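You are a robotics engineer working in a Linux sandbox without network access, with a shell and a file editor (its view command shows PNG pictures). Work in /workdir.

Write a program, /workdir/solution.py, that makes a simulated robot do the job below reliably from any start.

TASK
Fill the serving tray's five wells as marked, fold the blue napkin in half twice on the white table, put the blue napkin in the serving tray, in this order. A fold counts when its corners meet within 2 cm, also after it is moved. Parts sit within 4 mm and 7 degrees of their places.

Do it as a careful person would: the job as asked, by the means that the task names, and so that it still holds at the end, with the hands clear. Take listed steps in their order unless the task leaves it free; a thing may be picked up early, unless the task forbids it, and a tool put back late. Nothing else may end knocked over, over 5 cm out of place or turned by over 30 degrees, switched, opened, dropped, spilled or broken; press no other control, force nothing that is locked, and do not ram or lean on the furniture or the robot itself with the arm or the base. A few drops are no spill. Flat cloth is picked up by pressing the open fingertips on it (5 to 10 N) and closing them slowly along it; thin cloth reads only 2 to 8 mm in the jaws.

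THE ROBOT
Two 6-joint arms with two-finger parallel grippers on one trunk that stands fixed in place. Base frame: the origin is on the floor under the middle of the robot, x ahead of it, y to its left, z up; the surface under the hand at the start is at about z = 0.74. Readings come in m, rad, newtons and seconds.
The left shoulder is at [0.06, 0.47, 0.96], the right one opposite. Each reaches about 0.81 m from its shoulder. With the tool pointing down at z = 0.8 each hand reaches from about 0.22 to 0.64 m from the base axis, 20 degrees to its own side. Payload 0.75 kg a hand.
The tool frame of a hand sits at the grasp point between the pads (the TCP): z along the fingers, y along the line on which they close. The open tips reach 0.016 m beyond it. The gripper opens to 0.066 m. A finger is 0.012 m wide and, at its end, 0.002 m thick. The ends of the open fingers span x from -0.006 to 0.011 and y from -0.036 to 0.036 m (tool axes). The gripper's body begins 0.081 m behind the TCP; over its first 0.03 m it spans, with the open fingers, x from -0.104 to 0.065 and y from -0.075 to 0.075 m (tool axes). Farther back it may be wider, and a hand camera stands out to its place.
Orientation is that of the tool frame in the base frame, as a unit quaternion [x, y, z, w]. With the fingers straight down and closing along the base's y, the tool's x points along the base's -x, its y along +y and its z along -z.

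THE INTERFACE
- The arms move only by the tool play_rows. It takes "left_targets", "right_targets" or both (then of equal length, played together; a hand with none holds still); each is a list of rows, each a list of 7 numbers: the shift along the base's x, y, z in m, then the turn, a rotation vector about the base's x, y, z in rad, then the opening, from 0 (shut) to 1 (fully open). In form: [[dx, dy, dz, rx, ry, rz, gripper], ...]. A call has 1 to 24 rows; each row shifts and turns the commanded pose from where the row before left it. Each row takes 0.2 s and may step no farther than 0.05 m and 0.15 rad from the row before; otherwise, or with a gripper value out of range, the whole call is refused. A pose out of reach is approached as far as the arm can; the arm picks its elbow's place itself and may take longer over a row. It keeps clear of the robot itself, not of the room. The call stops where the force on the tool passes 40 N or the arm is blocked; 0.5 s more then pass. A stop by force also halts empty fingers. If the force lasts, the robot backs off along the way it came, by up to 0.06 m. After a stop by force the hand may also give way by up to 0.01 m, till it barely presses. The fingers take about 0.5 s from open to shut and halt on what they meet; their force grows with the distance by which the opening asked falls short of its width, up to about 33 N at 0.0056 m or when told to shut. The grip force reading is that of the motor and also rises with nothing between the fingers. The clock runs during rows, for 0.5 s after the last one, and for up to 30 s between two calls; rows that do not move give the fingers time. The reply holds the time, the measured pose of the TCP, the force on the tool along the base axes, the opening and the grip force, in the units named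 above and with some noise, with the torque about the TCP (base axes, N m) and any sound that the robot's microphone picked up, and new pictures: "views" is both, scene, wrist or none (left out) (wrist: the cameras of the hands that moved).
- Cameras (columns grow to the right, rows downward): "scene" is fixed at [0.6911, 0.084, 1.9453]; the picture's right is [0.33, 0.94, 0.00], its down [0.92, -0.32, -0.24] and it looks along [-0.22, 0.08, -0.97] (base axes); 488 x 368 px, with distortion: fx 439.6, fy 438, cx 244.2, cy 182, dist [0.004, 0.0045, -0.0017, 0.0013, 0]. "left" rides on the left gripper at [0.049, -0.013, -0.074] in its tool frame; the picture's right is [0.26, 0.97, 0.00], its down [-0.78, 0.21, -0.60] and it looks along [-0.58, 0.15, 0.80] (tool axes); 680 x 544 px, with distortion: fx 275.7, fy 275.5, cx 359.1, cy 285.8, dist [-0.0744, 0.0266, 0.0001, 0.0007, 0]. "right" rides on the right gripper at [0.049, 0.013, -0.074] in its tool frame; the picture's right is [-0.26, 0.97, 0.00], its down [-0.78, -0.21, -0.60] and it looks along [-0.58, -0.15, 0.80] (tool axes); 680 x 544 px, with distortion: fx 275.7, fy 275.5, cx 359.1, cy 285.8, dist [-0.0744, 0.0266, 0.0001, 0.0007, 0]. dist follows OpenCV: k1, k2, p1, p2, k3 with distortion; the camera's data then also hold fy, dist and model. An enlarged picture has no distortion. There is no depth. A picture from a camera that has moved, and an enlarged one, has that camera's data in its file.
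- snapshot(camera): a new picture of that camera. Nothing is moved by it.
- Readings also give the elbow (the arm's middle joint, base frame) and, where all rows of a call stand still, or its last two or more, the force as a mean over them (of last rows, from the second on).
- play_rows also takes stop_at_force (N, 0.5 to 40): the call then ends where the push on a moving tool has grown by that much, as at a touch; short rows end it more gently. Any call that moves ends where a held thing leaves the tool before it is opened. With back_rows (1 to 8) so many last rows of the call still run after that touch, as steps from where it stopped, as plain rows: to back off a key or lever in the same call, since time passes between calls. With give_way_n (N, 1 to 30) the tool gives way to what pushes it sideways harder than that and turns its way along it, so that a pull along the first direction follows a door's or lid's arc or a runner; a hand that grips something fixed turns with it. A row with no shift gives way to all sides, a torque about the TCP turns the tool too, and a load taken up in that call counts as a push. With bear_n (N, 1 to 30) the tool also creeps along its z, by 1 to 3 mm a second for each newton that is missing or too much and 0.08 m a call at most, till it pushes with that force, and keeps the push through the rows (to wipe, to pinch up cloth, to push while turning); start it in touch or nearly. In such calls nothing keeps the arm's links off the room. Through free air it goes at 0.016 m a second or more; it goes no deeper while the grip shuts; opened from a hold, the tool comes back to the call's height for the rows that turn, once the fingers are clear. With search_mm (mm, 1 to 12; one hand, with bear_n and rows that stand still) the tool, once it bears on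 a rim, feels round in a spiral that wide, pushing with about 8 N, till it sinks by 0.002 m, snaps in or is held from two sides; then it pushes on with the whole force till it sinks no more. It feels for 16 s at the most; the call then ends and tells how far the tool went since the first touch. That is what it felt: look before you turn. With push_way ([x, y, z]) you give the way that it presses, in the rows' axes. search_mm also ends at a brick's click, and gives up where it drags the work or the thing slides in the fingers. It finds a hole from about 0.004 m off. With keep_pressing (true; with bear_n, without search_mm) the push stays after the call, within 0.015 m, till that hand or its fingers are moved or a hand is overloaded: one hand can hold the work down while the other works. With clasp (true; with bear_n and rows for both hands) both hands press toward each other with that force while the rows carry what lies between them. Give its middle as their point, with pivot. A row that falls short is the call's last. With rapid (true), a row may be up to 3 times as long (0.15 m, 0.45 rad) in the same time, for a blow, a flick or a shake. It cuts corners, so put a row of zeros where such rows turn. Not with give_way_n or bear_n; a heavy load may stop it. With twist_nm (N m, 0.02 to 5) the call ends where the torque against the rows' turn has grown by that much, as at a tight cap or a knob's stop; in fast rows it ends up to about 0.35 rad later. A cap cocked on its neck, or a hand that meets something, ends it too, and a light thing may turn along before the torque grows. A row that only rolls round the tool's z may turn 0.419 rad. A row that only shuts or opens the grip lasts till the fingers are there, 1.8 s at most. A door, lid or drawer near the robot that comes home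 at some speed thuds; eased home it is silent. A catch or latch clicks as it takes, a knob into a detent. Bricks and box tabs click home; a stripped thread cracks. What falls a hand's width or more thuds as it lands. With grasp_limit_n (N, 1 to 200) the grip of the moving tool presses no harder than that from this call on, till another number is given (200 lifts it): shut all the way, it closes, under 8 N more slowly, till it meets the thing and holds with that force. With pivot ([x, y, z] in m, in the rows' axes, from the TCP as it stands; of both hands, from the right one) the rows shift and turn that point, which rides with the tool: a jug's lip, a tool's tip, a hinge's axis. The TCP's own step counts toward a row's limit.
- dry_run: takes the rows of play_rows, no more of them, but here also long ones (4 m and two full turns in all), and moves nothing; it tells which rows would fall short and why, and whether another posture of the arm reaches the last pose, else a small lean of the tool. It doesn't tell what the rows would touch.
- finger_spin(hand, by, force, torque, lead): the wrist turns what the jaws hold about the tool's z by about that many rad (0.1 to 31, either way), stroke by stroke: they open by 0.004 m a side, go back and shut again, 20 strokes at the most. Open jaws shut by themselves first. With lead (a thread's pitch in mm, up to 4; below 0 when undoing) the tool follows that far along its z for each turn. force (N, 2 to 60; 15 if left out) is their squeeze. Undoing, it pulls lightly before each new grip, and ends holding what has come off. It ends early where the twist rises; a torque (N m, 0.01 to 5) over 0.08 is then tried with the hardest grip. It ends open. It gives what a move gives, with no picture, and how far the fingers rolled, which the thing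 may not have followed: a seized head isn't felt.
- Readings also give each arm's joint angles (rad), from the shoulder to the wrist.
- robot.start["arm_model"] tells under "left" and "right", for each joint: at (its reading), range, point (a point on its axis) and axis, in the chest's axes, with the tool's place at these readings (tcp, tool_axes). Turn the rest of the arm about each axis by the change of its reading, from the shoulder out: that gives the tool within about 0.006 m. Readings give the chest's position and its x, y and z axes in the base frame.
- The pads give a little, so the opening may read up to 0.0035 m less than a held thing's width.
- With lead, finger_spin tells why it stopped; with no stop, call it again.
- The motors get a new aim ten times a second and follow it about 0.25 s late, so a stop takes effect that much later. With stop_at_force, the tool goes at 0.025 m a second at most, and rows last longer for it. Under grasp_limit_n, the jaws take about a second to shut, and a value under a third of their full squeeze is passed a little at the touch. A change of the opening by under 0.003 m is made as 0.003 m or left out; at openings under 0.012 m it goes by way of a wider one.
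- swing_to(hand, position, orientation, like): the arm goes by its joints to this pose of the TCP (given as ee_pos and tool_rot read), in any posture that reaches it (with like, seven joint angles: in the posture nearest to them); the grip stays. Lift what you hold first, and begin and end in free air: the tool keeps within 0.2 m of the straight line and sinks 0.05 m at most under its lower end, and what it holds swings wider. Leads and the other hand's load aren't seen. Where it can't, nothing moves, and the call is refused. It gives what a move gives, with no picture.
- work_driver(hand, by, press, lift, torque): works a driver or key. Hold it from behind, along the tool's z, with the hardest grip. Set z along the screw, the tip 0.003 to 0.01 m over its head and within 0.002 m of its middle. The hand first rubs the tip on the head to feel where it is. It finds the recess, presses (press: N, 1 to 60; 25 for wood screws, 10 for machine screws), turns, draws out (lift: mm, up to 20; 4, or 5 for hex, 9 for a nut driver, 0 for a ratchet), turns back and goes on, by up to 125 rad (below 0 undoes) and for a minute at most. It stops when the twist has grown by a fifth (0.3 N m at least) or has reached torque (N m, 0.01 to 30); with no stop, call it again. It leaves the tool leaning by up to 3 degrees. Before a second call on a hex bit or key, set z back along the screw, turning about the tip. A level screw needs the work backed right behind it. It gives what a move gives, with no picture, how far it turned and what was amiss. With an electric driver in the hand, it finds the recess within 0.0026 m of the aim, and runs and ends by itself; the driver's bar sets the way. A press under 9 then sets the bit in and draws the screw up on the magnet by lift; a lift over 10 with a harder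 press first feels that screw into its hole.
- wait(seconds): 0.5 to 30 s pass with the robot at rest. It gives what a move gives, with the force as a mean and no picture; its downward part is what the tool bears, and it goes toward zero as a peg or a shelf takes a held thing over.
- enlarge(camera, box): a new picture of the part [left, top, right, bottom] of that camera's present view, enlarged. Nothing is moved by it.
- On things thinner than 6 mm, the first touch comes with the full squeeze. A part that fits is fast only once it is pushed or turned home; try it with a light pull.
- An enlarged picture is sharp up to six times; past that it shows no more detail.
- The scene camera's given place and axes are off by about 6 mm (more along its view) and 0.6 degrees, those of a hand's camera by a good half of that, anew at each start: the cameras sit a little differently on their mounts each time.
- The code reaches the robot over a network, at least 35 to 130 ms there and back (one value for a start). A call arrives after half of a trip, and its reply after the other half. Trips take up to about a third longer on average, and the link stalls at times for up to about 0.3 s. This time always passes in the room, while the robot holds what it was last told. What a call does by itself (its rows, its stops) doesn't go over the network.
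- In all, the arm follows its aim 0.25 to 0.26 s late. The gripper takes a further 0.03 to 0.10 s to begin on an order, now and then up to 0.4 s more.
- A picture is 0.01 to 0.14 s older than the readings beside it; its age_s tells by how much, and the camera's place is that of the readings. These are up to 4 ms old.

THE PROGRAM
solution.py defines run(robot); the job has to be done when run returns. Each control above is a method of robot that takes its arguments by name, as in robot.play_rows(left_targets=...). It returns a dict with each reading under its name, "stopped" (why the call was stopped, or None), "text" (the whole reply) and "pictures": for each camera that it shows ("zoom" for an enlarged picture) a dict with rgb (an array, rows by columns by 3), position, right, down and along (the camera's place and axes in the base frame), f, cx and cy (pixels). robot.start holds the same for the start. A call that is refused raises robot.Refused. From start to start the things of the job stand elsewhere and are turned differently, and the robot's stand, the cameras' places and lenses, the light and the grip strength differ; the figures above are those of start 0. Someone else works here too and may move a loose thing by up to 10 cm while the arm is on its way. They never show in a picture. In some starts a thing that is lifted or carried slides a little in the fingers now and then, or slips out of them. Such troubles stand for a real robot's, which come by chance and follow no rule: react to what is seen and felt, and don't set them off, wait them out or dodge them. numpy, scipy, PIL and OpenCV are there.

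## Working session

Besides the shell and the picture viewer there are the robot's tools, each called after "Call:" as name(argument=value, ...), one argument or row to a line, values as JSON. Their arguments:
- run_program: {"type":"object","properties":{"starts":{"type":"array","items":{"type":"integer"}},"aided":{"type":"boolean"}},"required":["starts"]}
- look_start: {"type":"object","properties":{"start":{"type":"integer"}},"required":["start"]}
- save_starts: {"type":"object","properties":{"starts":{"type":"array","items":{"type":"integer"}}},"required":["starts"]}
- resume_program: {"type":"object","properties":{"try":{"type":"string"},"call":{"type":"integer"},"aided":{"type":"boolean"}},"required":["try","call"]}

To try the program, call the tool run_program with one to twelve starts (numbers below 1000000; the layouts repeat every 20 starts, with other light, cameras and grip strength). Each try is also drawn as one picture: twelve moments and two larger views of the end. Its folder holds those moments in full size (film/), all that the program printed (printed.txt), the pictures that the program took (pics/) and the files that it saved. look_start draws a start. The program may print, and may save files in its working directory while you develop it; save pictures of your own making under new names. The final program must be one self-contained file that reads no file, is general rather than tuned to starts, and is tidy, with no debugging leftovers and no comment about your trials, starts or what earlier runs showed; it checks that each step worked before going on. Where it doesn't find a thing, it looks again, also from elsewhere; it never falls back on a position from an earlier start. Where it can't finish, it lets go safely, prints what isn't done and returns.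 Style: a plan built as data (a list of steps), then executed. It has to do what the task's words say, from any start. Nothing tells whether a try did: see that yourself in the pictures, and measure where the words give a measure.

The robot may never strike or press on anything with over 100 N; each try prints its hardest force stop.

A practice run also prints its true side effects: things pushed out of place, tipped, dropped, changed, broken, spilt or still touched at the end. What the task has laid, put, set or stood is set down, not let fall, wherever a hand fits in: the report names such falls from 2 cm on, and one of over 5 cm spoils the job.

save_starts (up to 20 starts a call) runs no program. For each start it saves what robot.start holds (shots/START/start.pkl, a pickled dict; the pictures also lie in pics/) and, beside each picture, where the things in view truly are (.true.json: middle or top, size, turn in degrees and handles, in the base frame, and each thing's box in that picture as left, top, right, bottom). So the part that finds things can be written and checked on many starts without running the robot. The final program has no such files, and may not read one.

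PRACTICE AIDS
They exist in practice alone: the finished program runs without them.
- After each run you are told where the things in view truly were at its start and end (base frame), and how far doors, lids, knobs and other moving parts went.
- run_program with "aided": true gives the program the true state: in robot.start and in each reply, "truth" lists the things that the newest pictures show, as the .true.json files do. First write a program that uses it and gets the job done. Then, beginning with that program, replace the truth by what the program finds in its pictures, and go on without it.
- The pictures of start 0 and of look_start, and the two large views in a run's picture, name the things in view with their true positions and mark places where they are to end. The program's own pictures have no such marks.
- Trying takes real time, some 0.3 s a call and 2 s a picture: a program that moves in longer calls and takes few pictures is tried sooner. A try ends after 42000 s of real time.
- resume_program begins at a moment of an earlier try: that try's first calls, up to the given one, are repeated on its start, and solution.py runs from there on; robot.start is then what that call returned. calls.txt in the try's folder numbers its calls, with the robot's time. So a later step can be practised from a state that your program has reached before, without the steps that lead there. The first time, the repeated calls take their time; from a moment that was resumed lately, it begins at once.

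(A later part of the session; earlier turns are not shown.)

```bash
cd /workdir && cat src/f_fold.py src/g_carry.py src/z_dev.py
```

```text
# ---------------------------------------------------------------- taking hold of cloth

# A pinch: the tool's pose and opening as the fingertips meet the table, and its pose at each width while they shut.
Pinch = namedtuple("Pinch", "tool opening at")
X, Y = np.eye(3)[:2]
THINNEST_HOLD = 0.0011


def astride(arm, point, yaw, opening, spare=0.012):
    """A pinch in which both fingers gather the cloth toward the point between them."""
    tool = tip_at(point, pointing_down(yaw))
    tool = arm.leaning(tool, tool[:3, 1], spare)
    return Pinch(tool, opening, lambda width: tool)


def nip(anchor, outward, opening, axes, tilt, lag):
    """A pinch in which one finger stays on the cloth at the anchor and the other one sweeps the border up against it.

    The hand tilts, so that the sweeping finger keeps to the bare table.
    """
    def at(width):
        tilted = turn(np.cross(UP, outward) * tilt(max(width, 0.013)))
        sweeper = on_table(anchor) + outward * (width - lag * min(1, (opening - width) / 0.018)) + UP * 0.006 * abs(axes[2, 0])
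        return tip_at(sweeper - tilted @ outward * width / 2, tilted @ axes[:3, :3])

    return Pinch(at(opening), opening, at)


def backed_off(arm, tool):
    return arm.leaning(raised(tool @ pose(-0.05 * UP), 0.045), tool[:3, 1], 0.006)


def lift_off(body, arms):
    body.move({arm: [raised(arm.tool, 0.025), backed_off(arm, arm.tool)] for arm in arms}, step=0.025)


def press(body, edges, pinches, force, hover, tries=1, **options):
    """Presses the open fingertips on the cloth; False if the hand cameras do not find its edges where they were.

    With more than one try, a hand that lands off its place or with one finger higher is set down anew.
    """
    body.travel({arm: [cruising(arm, arm.tool), backed_off(arm, each.tool)] for arm, each in pinches.items()},
                {arm: each.opening for arm, each in pinches.items()}, views="wrist")
    goals = {}
    for arm, each in pinches.items():
        if arm.take_bearings(body.hand_view(arm), lambda eye: edges, 0.002 * (hover > 0.02)) is None:
            return False
        out = level(arm.bearing(each.tool[:3, 3]))
        give = np.r_[-(0.0004 + 0.00045 * force) * out, 0.009 * np.cross(UP, out)]
        goals[arm] = raised(nudged(each.tool, give, apply(each.tool, TIP)), hover)
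    for left_over in range(tries)[::-1]:
        body.travel(goals)
        body.play({arm: [arm.reading_for(goal)] * (6 + int(hover / 0.003)) for arm, goal in goals.items()},
                  bear_n=force, push_way=DOWN, views="wrist", **options)
        for arm, goal in list(goals.items()):
            tool = pinches[arm].tool
            error = np.r_[(apply(arm.tool, TIP) - apply(tool, TIP)) * [1, 1, 0], gap(tool, arm.tool)[3:]]
            note("pressed", arm.name, 1e3 * (apply(arm.tool, TIP) - apply(tool, TIP)), np.degrees(error[3:]))
            goals[arm] = nudged(goal, -0.8 * error, apply(goal, TIP))
            if abs(error[:3] @ tool[:3, 1]) < 0.002 and abs(error[3:] @ np.cross(UP, tool[:3, 1])) < 0.0095:
                del goals[arm]
        if not goals or not left_over:
            return True
        lift_off(body, goals)


def drag(body, edges, holds, shift, force):
    """Presses the open fingertips on the cloth and draws it along by the shift, or till it is taut."""
    if press(body, edges, holds, force, 0.012):
        body.play({arm: straight(arm.aim, pose(arm.aim[:3, 3] + shift, arm.aim), 0.006) for arm in holds}, bear_n=force, push_way=DOWN)
        for arm, each in holds.items(): note("dragged", arm.name, 1e3 * (apply(arm.tool, TIP) - apply(each.tool, TIP)))
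        lift_off(body, holds)


def pinch(body, edges, pinches, force, hover, tries=1):
    """Shuts the pressed fingertips along the cloth; False, with the cloth let go again, if one has caught nothing."""
    def sweep(shares):
        widths = {arm: np.r_[np.linspace(each.opening, 0.013, 11), np.zeros(4)][shares] for arm, each in pinches.items()}
        ways = {arm: [nudged(arm.aim, gap(each.at(arm.opening), each.at(width))) for width in widths[arm]] for arm, each in pinches.items()}
        body.play(ways, widths, bear_n=force, push_way=DOWN, views="wrist")

    if not press(body, edges, pinches, force, hover, tries):
        return False
    sweep(np.arange(1, 15))
    for arm, each in pinches.items(): note("closed", arm.name, 1e3 * (apply(arm.tool, TIP) - apply(each.at(0), TIP)), np.degrees(gap(each.at(0), arm.tool)[3:]), "WIDTH", round(1e3 * arm.width, 1))
    nap("closed")
    missed = [arm for arm in pinches if arm.width < THINNEST_HOLD]
    if missed:
        lift_off(body, missed)
        pinches = {arm: each for arm, each in pinches.items() if arm not in missed}
        if pinches:
            sweep(np.arange(10, -1, -1))
            lift_off(body, pinches)
    return not missed


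def check_hold(arms):
    if min(arm.width for arm in arms) < THINNEST_HOLD:
        raise Trouble("the napkin has slipped out of the fingers")


def let_go(body, arm, outward, opening, way_off=((0, 0.03), (0, 0.08))):
    """Opens the hand so that the finger on the cloth's side stays and the held tail can fall outward.

    Then the hand leaves by these steps outward and up.
    """
    apart = arm.tool[:3, 1] * np.sign(arm.tool[:3, 1] @ outward)
    widths = np.linspace(0.014, opening, 4)
    tools = [pose(arm.tool[:3, 3] + apart * width / 2, arm.tool) for width in widths]
    body.play({arm: [arm.reading_for(tool) for tool in tools]}, {arm: widths}, views="wrist")
    nap("opened")
    body.move({arm: [arm.leaning(pose(out * outward + height * UP) @ tools[-1], spare=0.004) for out, height in way_off]}, step=0.015, views="wrist")


# ---------------------------------------------------------------- the first fold

CREASE_X, HANGING = 0.364, 0.1575
SCOOP_WAYS = np.radians([-42, -50, -86])
SCOOP_LEAN, SCOOP_OPENING, SCOOP_HEIGHT, HOLD_LEAN = np.radians(57), 0.055, 0.005, np.radians(47)


def scooping(tip, way, lean, opening):
    """The tool with one finger under the other and the lower one's tip at this point, leant along the heading way."""
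    tilt = turn(np.cross(level(way), UP) * lean)
    return tip_at(tip + tilt @ level(way) * opening / 2, tilt @ pointing_down(way - np.pi / 2))


def lower_tip(arm):
    return apply(arm.tool, TIP - Y * arm.width / 2)


def draw_clear(body, tray, cloth):
    """Draws the open napkin to the right if it lies too near the tray for the left hand; True if it lay clear."""
    arm, (frame, _) = body.right, cloth.box()
    side = cloth.border(frame[:3, 3], frame[:3, 1])
    hand = apply(astride(body.left, side - 0.024 * frame[:3, 1], heading(-frame[:3, 1]), 0.05).tool, hand_points(0.05))
    for way in np.arange(0, 0.12, 0.01):
        if min(tray.clearance(points - way * Y) for points in (hand, cloth.outline)) > 0.018 + 0.015 * (way > 0):
            break
    note("draw clear", way)
    hold = astride(arm, cloth.border(frame[:3, 3], -frame[:3, 1]) + 0.035 * frame[:3, 1], heading(frame[:3, 1]), 0.062)
    if way:
        drag(body, cloth.edges, {arm: hold}, -(way + 0.008) * Y, 4)
    return not way


def smooth(body, cloth):
    """Draws the open napkin's near half toward the robot, so that a ridge in its middle flattens out."""
    frame, _ = cloth.box()
    points = {arm: apply(frame, [-0.08, -0.13 * arm.hand, 0]) for arm in body.arms.values()}
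    drag(body, cloth.edges, {arm: astride(arm, point, arm.bearing(point), 0.05) for arm, point in points.items()}, -0.045 * frame[:3, 0], 4)


def take_sides(body, tray, weave):
    """Pinches the open napkin at the middles of its left and right side; returns the two pinches."""
    left, right, ridged = body.left, body.right, False
    for attempt in range(8):
        park(body, body.arms.values(), attempt % 2)
        try:
            cloth = see_napkin(body, 0.0015)
            if ridged:
                ridged = False
                smooth(body, cloth)
                continue
            if attempt < 3 and not draw_clear(body, tray, cloth):
                continue
            weave.learn(cloth); map_truth(weave)
        except Trouble:
            continue
        points = {left: weave.at(-0.0028, HALF_SIDE - 0.024), right: weave.at(-0.0028, 0.018 - HALF_SIDE)}
        line = points[left] - points[right]
        pinches = {arm: astride(arm, point, heading(line * arm.hand), 0.047) for arm, point in points.items()}
        if pinch(body, cloth.edges, pinches, 4, 0.01, 4):
            return pinches
        ridged = True
    raise Trouble("the open napkin is not found or not caught")


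def crease_end(arm, tray):
    """How far to the left the folded napkin can be held, with room for the hand to lie low along its end."""
    def hand(ahead, way, lean=SCOOP_LEAN, opening=SCOOP_OPENING):
        tool = scooping(np.array([CREASE_X + ahead, 0.17 * ahead, TABLE_Z + 0.004]), way, lean, opening)
        return apply(tool, np.r_[hand_points(opening), arm.wrist + grid(*[[-0.04, 0, 0.04]] * 3)])

    points = np.concatenate([hand(0, SCOOP_WAYS[0]), hand(0.04, SCOOP_WAYS[1]), hand(0.085, SCOOP_WAYS[1]),
                             *[hand(0.13, way) for way in np.linspace(*SCOOP_WAYS[1:], 4)], hand(0.13, SCOOP_WAYS[2], HOLD_LEAN, 0)])
    return next((y for y in np.arange(0.045, -0.04, -0.005) if tray.clearance(points + y * Y) > 0.016), -0.04)


def fold_once(body, tray, weave):
    """Hangs the napkin by the middles of its sides and lays it down doubled, with the crease toward the robot.

    The left hand turns its wrist over on the way, and stays with its lower finger under the crease's end.
    """
    left, right = body.left, body.right
    spots = {arm: each.tool for arm, each in take_sides(body, tray, weave).items()}
    origin = flat(apply(spots[left], TIP), heading(apply(spots[left], TIP) - apply(spots[right], TIP)) - np.pi / 2)
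    left_y = crease_end(left, tray); note("left_y", left_y)

    def hands(frame):
        return {arm: arm.leaning(frame @ inverse(origin) @ spot, spare=0.012) for arm, spot in spots.items()}

    def above(ahead, height, roll=0.0):
        return pose([CREASE_X + ahead, left_y, TABLE_Z + height] + left.shift * [1, 1, 0], turn(-Y * roll))

    body.travel({arm: raised(arm.tool, 0.04) for arm in spots}, step=0.02)
    run = 1.18 * HANGING + 0.03
    top, start = pose(origin[:3, 3] - 0.02 * X + UP * (HANGING + 0.024), origin), above(run, HANGING + 0.024, 0.13)
    poses = [hands(frame) for frame in [between(origin, top, 0.5), top] + [between(top, start, k / 4) for k in range(1, 5)]]
    body.move({arm: [each[arm] for each in poses] for arm in spots}, step=0.025, rest=2, views="wrist")
    nap("hanging")
    check_hold(spots)
    frames = [start]
    for frame in (above(run / 2 + 0.015, HANGING / 2 + 0.02, 0.2), above(0.03, 0.018, 0.26), above(0, 0.009, 0.26)):
        frames += straight(frames[-1], frame, 0.018)
    poses = [hands(frame) for frame in frames]
    tips = np.array([apply(each[left], TIP) for each in poses])
    last = left.reading_for(scooping(tips[-1], SCOOP_WAYS[0], np.radians(44), 0), -1)
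    tips += np.linspace(apply(left.aim, TIP) - tips[0], apply(last, TIP) - tips[-1], len(tips))
    wrist = left.angles_for(last, -1)[3:]
    way = left.wrist_way(left.angles_for(left.aim), [wrist[0], 0.2, wrist[2]], [tips[0]] * 10)
    body.play({left: way + way[-1:]})
    over = left.wrist_way(left.angles_for(way[-1], 1), [wrist[0], -0.2, wrist[2]], [tips[0]] * 2)[-1]
    body.swing(left, over, -1)
    way = left.wrist_way(left.angles_for(over, -1), wrist, tips[1:])
    body.play({left: way + way[-1:], right: [right.reading_for(each[right]) for each in poses[1:]]}, views="wrist")
    nap("laid")
    check_hold(spots)
    if left.angles[4] > 0:
        raise Trouble("the left wrist did not stay turned over")
    body.move({right: raised(right.tool, 0.003)}, {right: 0.02}, rest=1)
    away = [hands(above(*place))[right] for place in ((-0.022, 0.02, 0.13), (-0.03, 0.05), (-0.02, 0.1))]
    body.move({right: away}, step=0.025)
    strip = see_strip(body, weave)
    spread("fold1", weave.frame)
    sides = apply(inverse(weave.frame), [strip.border(weave.at(0.06, y), way * weave.frame[:3, 0]) for y in (-0.14, 0.1) for way in (-1, 1)])
    note("sides", ints(sides[:, 0]))
    if np.ptp(sides[:, 0]) > HALF_SIDE + 0.035:
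        raise Trouble("the corners of the first fold do not meet")


def see_strip(body, weave):
    """Looks at the napkin folded once, with the right hand out of the way, and finds the frame of its upper layer."""
    for place in (0, 1):
        park(body, [body.right], place)
        try:
            strip = see_napkin(body, 0.0035)
            frame, sides = strip.box()
            weave.follow(strip, frame @ pose([sides[0] / 2 - HALF_SIDE - 0.004, 0, 0]), lambda threads: threads[:, 0] > 0.05)
            return strip
        except Trouble:
            if place:
                raise


def flat_edges(strip, weave, left_end):
    """The edges of the upper layer's squares where it lies flat, up to this far to the left."""
    local = apply(inverse(weave.frame), strip.edges.points)
    return strip.edges[(local[:, 0] > 0.04) & (local[:, 1] < left_end)]


# ---------------------------------------------------------------- the second fold

def take_open_corner(body, tray, weave):
    """Slides the left hand's lower finger along under the strip's end and shuts on both layers near the open corner.

    The right hand holds the strip down meanwhile.
    """
    arm, opening = body.left, SCOOP_OPENING
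    for attempt in range(3):
        strip = see_strip(body, weave)
        pin = astride(body.right, weave.at(0.1, -0.03), heading(weave.frame[:3, 1]), 0.06)
        if press(body, flat_edges(strip, weave, 0.13), {body.right: pin}, 3, 0.012, keep_pressing=True):
            break
    frame = weave.frame
    first, (plough, last) = SCOOP_WAYS[0], SCOOP_WAYS[1:] + heading(frame[:3, 0])
    start = lower_tip(arm)
    low = on_table(start) + UP * SCOOP_HEIGHT + 0.006 * level(first)
    goal = weave.at(HALF_SIDE - 0.042, HALF_SIDE - 0.023) + UP * SCOOP_HEIGHT
    state("pinned", arm, low, frame)
    shares = np.linspace(0.2, 1, 5)
    tools = [scooping(start + (low - start) * share, first, np.radians(44 + 13 * share ** 2), opening * share) for share in shares]
    body.play({arm: [arm.reading_for(tool) for tool in tools + tools[-1:]]}, {arm: [0.0, *np.maximum(opening * shares, 0.013)]}, views="wrist")
    state("open", arm, low, frame)
    arm.correct()
    turned = low + 0.3 * (goal - low) + 0.35 * frame[:3, 1] * ((goal - low) @ frame[:3, 1])
    tools = [scooping(low + share * (turned - low), first + share * (plough - first), SCOOP_LEAN, opening) for share in shares]
    body.glide(arm, tools + [scooping(tip, plough, SCOOP_LEAN, opening) for tip in ((turned + goal) / 2, goal)], 0.008, views="wrist")
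    state("slid", arm, goal, frame)
    body.glide(arm, [scooping(goal, way, SCOOP_LEAN, opening) for way in np.linspace(plough, last, 8)[1:]], 0.01, views="wrist")
    state("round", arm, goal, frame)
    widths, shares = [*np.linspace(opening, 0.013, 5)[1:], 0.0, 0.0, 0.0], [0.3, 0.55, 0.8, 1, 1, 1, 1]
    tools = [scooping(goal + UP * share * (0.011 - SCOOP_HEIGHT), last, SCOOP_LEAN + share * (HOLD_LEAN - SCOOP_LEAN), width)
             for share, width in zip(shares, widths)]
    body.play({arm: [arm.reading_for(tool) for tool in tools]}, {arm: widths}, views="wrist")
    state("shut", arm, goal, frame)
    lift_off(body, [body.right])
    check_hold([arm])


def take_closed_corner(body, weave):
    """Nips the crease's left end with the right hand; returns where the nipped place lay."""
    arm = body.right
    for depth in (0.027, 0.032, 0.037, 0.032, 0.04):
        strip = see_strip(body, weave)
        across, along = weave.frame[:3, 0], weave.frame[:3, 1]
        anchor = strip.border(weave.at(0, HALF_SIDE - 0.045), -across) + 0.018 * across + (0.045 - depth) * along
        state("seen", body.left, weave.at(HALF_SIDE, HALF_SIDE), weave.frame)
        outward = level(heading(along) + np.radians(32))
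        hold = nip(anchor, outward, depth + 0.023, pointing_down(heading(outward) - np.pi / 2, np.radians(44)), V["rtilt"], V["rlag"])
        if pinch(body, flat_edges(strip, weave, 0.12), {arm: hold}, 3, 0.016):
            hands(body)
            body.move({arm: tip_at(anchor + 0.004 * across + 0.04 * UP, hold.tool)}, step=0.015, rest=1, views="wrist")
            note("test lift", round(1e3 * arm.width, 1))
            if arm.width > THINNEST_HOLD:
                return anchor
    raise Trouble("the napkin's closed corner is not caught")


def fold_again(body, tray, weave):
    """Lifts the strip's left end by both corners, draws the strip along, and lays that end over on the other one."""
    left, right = body.left, body.right
    see_strip(body, weave)
    held = (weave.at(HALF_SIDE, HALF_SIDE) - apply(left.tool, TIP)) @ weave.frame[:3, :3]; note("held", ints(held))
    tips = {right: take_closed_corner(body, weave), left: on_table(apply(left.tool, TIP))}
    across = weave.frame[:3, 0]
    origin = flat(tips[left], heading(across))
    holds = {arm: inverse(origin) @ tip_at(tip + (arm is right) * 0.002 * across, arm.tool) for arm, tip in tips.items()}

    def carry(frames, step, **options):
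        body.travel({arm: [arm.leaning(frame @ hold, spare=0.004) for frame in frames] for arm, hold in holds.items()}, step=step, **options)
        hands(body)
        check_hold(holds)

    def laid(back, height):
        return flat(weave.at(HALF_SIDE, -HALF_SIDE), heading(weave.frame[:3, 0])) @ pose([-held[0], V["tail"] + back, height])

    carry([origin @ pose([0, 0, 0.05])], 0.02, views="wrist")
    top = pose([origin[0, 3], 0.14 + left.shift[1], TABLE_Z + 0.19])
    carry([origin @ pose([0, 0.01, 0.11]), top], 0.025, views="wrist")
    drawn = see_napkin(body, 0.0035)
    end = drawn.outline[drawn.outline[:, 1] < drawn.outline[:, 1].min() + 0.06]
    guess = flat([end[:, 0].max() - HALF_SIDE - 0.003, end[:, 1].min() + HALF_SIDE + 0.005], 0.0)
    weave.follow(drawn, guess, lambda threads: (threads[:, 0] > 0.05) & (threads[:, 1] < -0.06))
    state("drawn", left, weave.at(HALF_SIDE, -HALF_SIDE), weave.frame)
    carry([top @ pose([0, -0.045, -0.012]), laid(0.075, 0.115), laid(0.035, 0.07)], 0.02)
    carry([laid(0.012, 0.033), laid(0, 0.014)], 0.012, views="both")
    state("laid", left, weave.at(HALF_SIDE, -HALF_SIDE), weave.frame)
    let_go(body, right, -weave.frame[:3, 1], 0.044)
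    park(body, [right])
    let_go(body, left, -weave.frame[:3, 1], 0.046, ((0.012, 0.01), (0.03, 0.016), (0.045, 0.03), (0.045, 0.08)))
    spread("left off", weave.frame)
    body.move({left: left.leaning(top @ holds[left], spare=0.004)})
    body.swing(left, left.reading_for(pose([0.36, 0.25, 1.0], pointing_down(-1.6)), 1), 1)
    under = weave.at(np.array([0, HALF_SIDE]), -HALF_SIDE)
    see_square(body, weave, 0.0)
    misses = weave.at(np.array([0, -HALF_SIDE]), HALF_SIDE) - under
    say("FOLD2 misses closed, open", ints(misses[:, :2]))
    if np.linalg.norm(misses, axis=1).max() > 0.035:
        raise Trouble("the corners of the second fold do not meet")


def see_square(body, weave, floor):
    """Looks at the napkin folded twice, with the hands out of the way, and finds the frame of its upper layer."""
    for place in (0, 1):
        park(body, body.arms.values(), place)
        try:
            square = see_napkin(body, floor + 0.007)
            frame, sides = square.box()
            guess = frame @ pose([sides[0] / 2 - HALF_SIDE - 0.005, HALF_SIDE + 0.005 - sides[1] / 2, 0], turn(np.pi * UP))
            weave.follow(square, guess, lambda threads: (threads[:, 0] < -0.05) & (threads[:, 1] > 0.05))
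            return square
        except Trouble as t:
            note("see_square", t)
            if place:
                raise


# ---------------------------------------------------------------- laying the napkin in the tray

SPINE_HOLD, TOWED_LENGTH = 0.04, 0.135


def towing(start, end):
    """Frames for a hand that tows a flat thing from lying behind the frame start to lying behind the frame end."""
    tails = [apply(start, -TOWED_LENGTH * Y), apply(end, -(TOWED_LENGTH + 0.06) * Y)]
    length = np.linalg.norm(tails[1] - tails[0])
    curve = CubicHermiteSpline([0, length], tails, [start[:3, 1], end[:3, 1]])
    frames = [flat(curve(way), heading(curve(way, 1)) - np.pi / 2) @ pose(TOWED_LENGTH * Y) for way in np.arange(0.006, length, 0.012)]
    return frames + straight(frames[-1], end, 0.012)


def towing_heights(tray, frames):
    """How high the napkin's leading edge has to be at each frame to pass over the rim and the parts."""
    ways = np.r_[0, np.cumsum(np.linalg.norm(np.diff([frame[:3, 3] for frame in frames], axis=0), axis=1))]
    needs = np.full(len(frames), 0.062)
    for index, frame in enumerate(frames):
        for part in tray.tops:
            aside, ahead, height = apply(inverse(frame), tray.top(part)[:3, 3])
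            if abs(aside) < 0.095 + part.radius and abs(ahead) < 0.025 + part.radius:
                needs[index] = max(needs[index], height + 0.04)
    heights = (needs - 0.7 * abs(ways - ways[:, None])).max(1)
    return np.minimum(heights, np.minimum(0.035 + 1.2 * ways, FLOOR_TOP + 0.012 + 0.9 * (ways[-1] - ways)))


def bay_frame(tray):
    """The frame of the napkin's place in the tray, with y along the side of the tray that runs to the left."""
    middle, yaw = apply(tray.frame, BAY_MIDDLE), heading(tray.frame[:3, 0])
    frame = flat(middle, wrap(4 * yaw) / 4)
    if tray.frame[:3, 1] @ frame[:3, 1] < -0.7:
        return flat(middle + 0.035 * tray.frame[:3, 0], wrap(4 * yaw) / 4)
    return frame


def lay_in_tray(body, tray, weave):
    """Nips the folded napkin by its spine, lifts that over the rim and tows the rest after it into the tray."""
    arm = body.left
    for attempt in range(3):
        tray.survey(body)
        square = see_square(body, weave, 0.0); spread("before carry", weave.frame)
        frame, sides = square.box(); note("stack", ints(frame[:2, 3]), ints(sides), np.degrees(heading(frame[:3, 0])))
        ahead = -weave.frame[:3, 1]
        anchor = square.border(frame[:3, 3], ahead, 0.03) - (SPINE_HOLD + 0.005 * attempt) * ahead
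        hold = nip(anchor, ahead, 0.058 + 0.003 * attempt, astride(arm, anchor, heading(ahead) - np.pi / 2, 0).tool, V["tilt"], V["lag"])
        if pinch(body, square.edges[(square.edges.points - anchor) @ ahead < -0.01], {arm: hold}, 4, 0.022):
            break
    else:
        raise Trouble("the folded napkin is not caught")
    start = flat(apply(arm.tool, TIP), heading(ahead) - np.pi / 2)
    frames = towing(start, bay_frame(tray) @ pose(Y * ((anchor - frame[:3, 3]) @ ahead + V["more"])))
    tools = [arm.leaning(tip_at(apply(each, UP * height), each @ pose(axes=pointing_down(0))), spare=0.008)
             for each, height in zip(frames, towing_heights(tray, frames))]
    note("room", round(1e3 * min(tray.clearance(apply(tool, hand_points(0))) for tool in tools[:-3])), ints(towing_heights(tray, frames)))
    tools = [raised(arm.tool, 0.02)] + tools
    for way in np.array_split(np.arange(len(tools)), 4):
        body.travel({arm: [tools[index] for index in way]}, step=0.02, views="both"); spread("towing")
        check_hold([arm])
    let_go(body, arm, frames[-1][:3, 1], 0.04)


def check_tray(body, tray, weave):
    """Looks whether the parts are still in their wells and the napkin lies flat within the rim."""
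    tray.survey(body)
    square = see_square(body, weave, FLOOR_TOP); spread("END", weave.frame)
    local = apply(inverse(tray.frame), square.outline) - BAY_MIDDLE
    say("FINAL seated", len(tray.seated), "margins", ints(BAY_HALF + local.min(0)[:2]), ints(BAY_HALF - local.max(0)[:2]), "sides", ints(square.box()[1]))
    if len(tray.seated) < len(PARTS):
        raise Trouble("a part has left its well")
    if (abs(local[:, :2]) - BAY_HALF).max() > 0.015:
        raise Trouble("the napkin lies over the tray's rim")


# ---------------------------------------------------------------- the plan

Step = namedtuple("Step", "what action things")


def make_plan():
    weave = Weave()
    return [Step("find the tray and its parts", get_bearings, ()),
            *[Step(f"stand the {part.name} in its well", fill_well, (part,)) for part in PARTS],
            Step("fold the napkin in half", fold_once, (weave,)),
            Step("take the folded napkin's open corner", take_open_corner, (weave,)),
            Step("fold the napkin in half again", fold_again, (weave,)),
            Step("lay the napkin in the tray", lay_in_tray, (weave,)),
            Step("check the filled tray", check_tray, (weave,))]


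# ---- development aids
import time, os, pickle
np.set_printoptions(precision=1, suppress=True, linewidth=200)
T0 = time.time()
CALLS = [0]
TRUTH = {}
LOG = open("log.txt", "w") if "runs" in os.getcwd() else None
def say(*a): print(*a, file=LOG, flush=True)
def note(*a): say("   ", *a)
def trace(body, reply, plans):
    odd = [l for l in reply["text"].split("\n") if not l.startswith(("left_", "right_", "chest", "t:")) and "joints allow" not in l]
    o = f'[{CALLS[0]}] t={reply["t"]:.1f} ({time.time()-T0:.0f})'
    for arm in plans: o += f' | {arm.name[0]} {1e3*arm.tool[:3,3]} e{1e3*gap(arm.aim,arm.reading)[:3]} F{arm.force.round()} w{1e3*arm.width:.1f}'
    say(o, *odd, reply["stopped"] or "")
class Spy:
    def __init__(s, robot):
        s._r = robot; s.start = robot.start; s.Refused = robot.Refused; s.log = [("start", {}, robot.start)]; s._see(robot.start)
    def _see(s, r):
        seen = set()
        for t in r.get("truth") or []:
            if t["name"] not in seen: TRUTH[t["name"]] = t; seen.add(t["name"])
    def __getattr__(s, name):
        def call(**k):
            r = getattr(s._r, name)(**k); CALLS[0] += 1; s._see(r)
            if LOG: pickle.dump((name, k, {a: b for a, b in r.items() if a != "pictures"}), open("calls.pkl", "ab"))
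            return r
        return call
def nap(tag=""):
    t = TRUTH.get("blue napkin")
    if t is None: return
    c = np.array(t["own_corners"]); d = lambda i, j: round(1e3 * np.linalg.norm(c[i] - c[j]))
    say("    NAPKIN", tag, (1e3 * c).round().astype(int).tolist(), t["top_z"], t["lies_open"], "d03 d12 d01 d23 d02 d13", d(0, 3), d(1, 2), d(0, 1), d(2, 3), d(0, 2), d(1, 3)); return c
def start_number():
    import re
    return int(re.search(r"start(\d+)", os.getcwd()).group(1))
V = {}
SEEN = [np.eye(3)[:2]]
def corners(): return np.array(TRUTH["blue napkin"]["own_corners"])
def seen_corners():
    c = corners(); return np.c_[np.c_[c[:, :2], np.ones(4)] @ SEEN[0].T, c[:, 2]]
def similar(a, b):
    a, b = a @ [1, 1j], b @ [1, 1j]; k = np.vdot(a - a.mean(), b - b.mean()) / np.vdot(a - a.mean(), a - a.mean()); t = b.mean() - k * a.mean()
    return np.array([[k.real, -k.imag, t.real], [k.imag, k.real, t.imag]])
def map_truth(weave):
    if not TRUTH: return
    seen = weave.at(HALF_SIDE * np.array([-1, -1, 1, 1]), HALF_SIDE * np.array([1, -1, -1, 1]))[:, :2]
    SEEN[0] = similar(corners()[:, :2], seen)
    note("truth map residual", 1e3 * (seen_corners()[:, :2] - seen).ravel())
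def ints(x): return np.round(1e3 * np.asarray(x)).astype(int).tolist()
def state(tag, arm, goal, frame):
    if not TRUTH: return
    axes = frame[:3, :3].T
    say("AT", tag, "tip off", ints(axes @ (lower_tip(arm) - goal)), "corners from goal", ints((seen_corners() - on_table(goal)) @ axes.T), "top", TRUTH["blue napkin"]["top_z"], "w", round(1e3 * arm.width, 1))
def spread(tag, frame=np.eye(4)):
    if not TRUTH: return
    c = seen_corners(); w = np.linalg.norm(c[:, None] - c, axis=2).max()
    say("SPREAD", tag, round(1e3 * w), ints((c - on_table(c[1:3].mean(0))) @ frame[:3, :3]), "at", ints(c[1:3].mean(0)[:2]), "top", TRUTH["blue napkin"]["top_z"], TRUTH["blue napkin"]["lies_open"])
def hands(body):
    B = np.r_[HAND_BOXES, [[[-0.027, -0.06, -0.068], [0.027, 0.06, -0.04]]]]; P = np.concatenate([grid(*np.linspace(lo, hi, 5).T) for lo, hi in B]); a, b = body.left.tool, body.right.tool
    note("hands", round(1e3 * min(box_distance(apply(inverse(a) @ b, P), B), box_distance(apply(inverse(b) @ a, P), B))), ints(apply(b, TIP) - apply(a, TIP)), np.degrees(body.left.angles[3:]).round(), np.degrees(body.right.angles[3:]).round())
def run(robot):
    try: trial(robot)
    except Trouble as t: say("TROUBLE", t)
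    except Exception:
        import traceback; say("CRASH", traceback.format_exc())
        if LOG is None: raise
```

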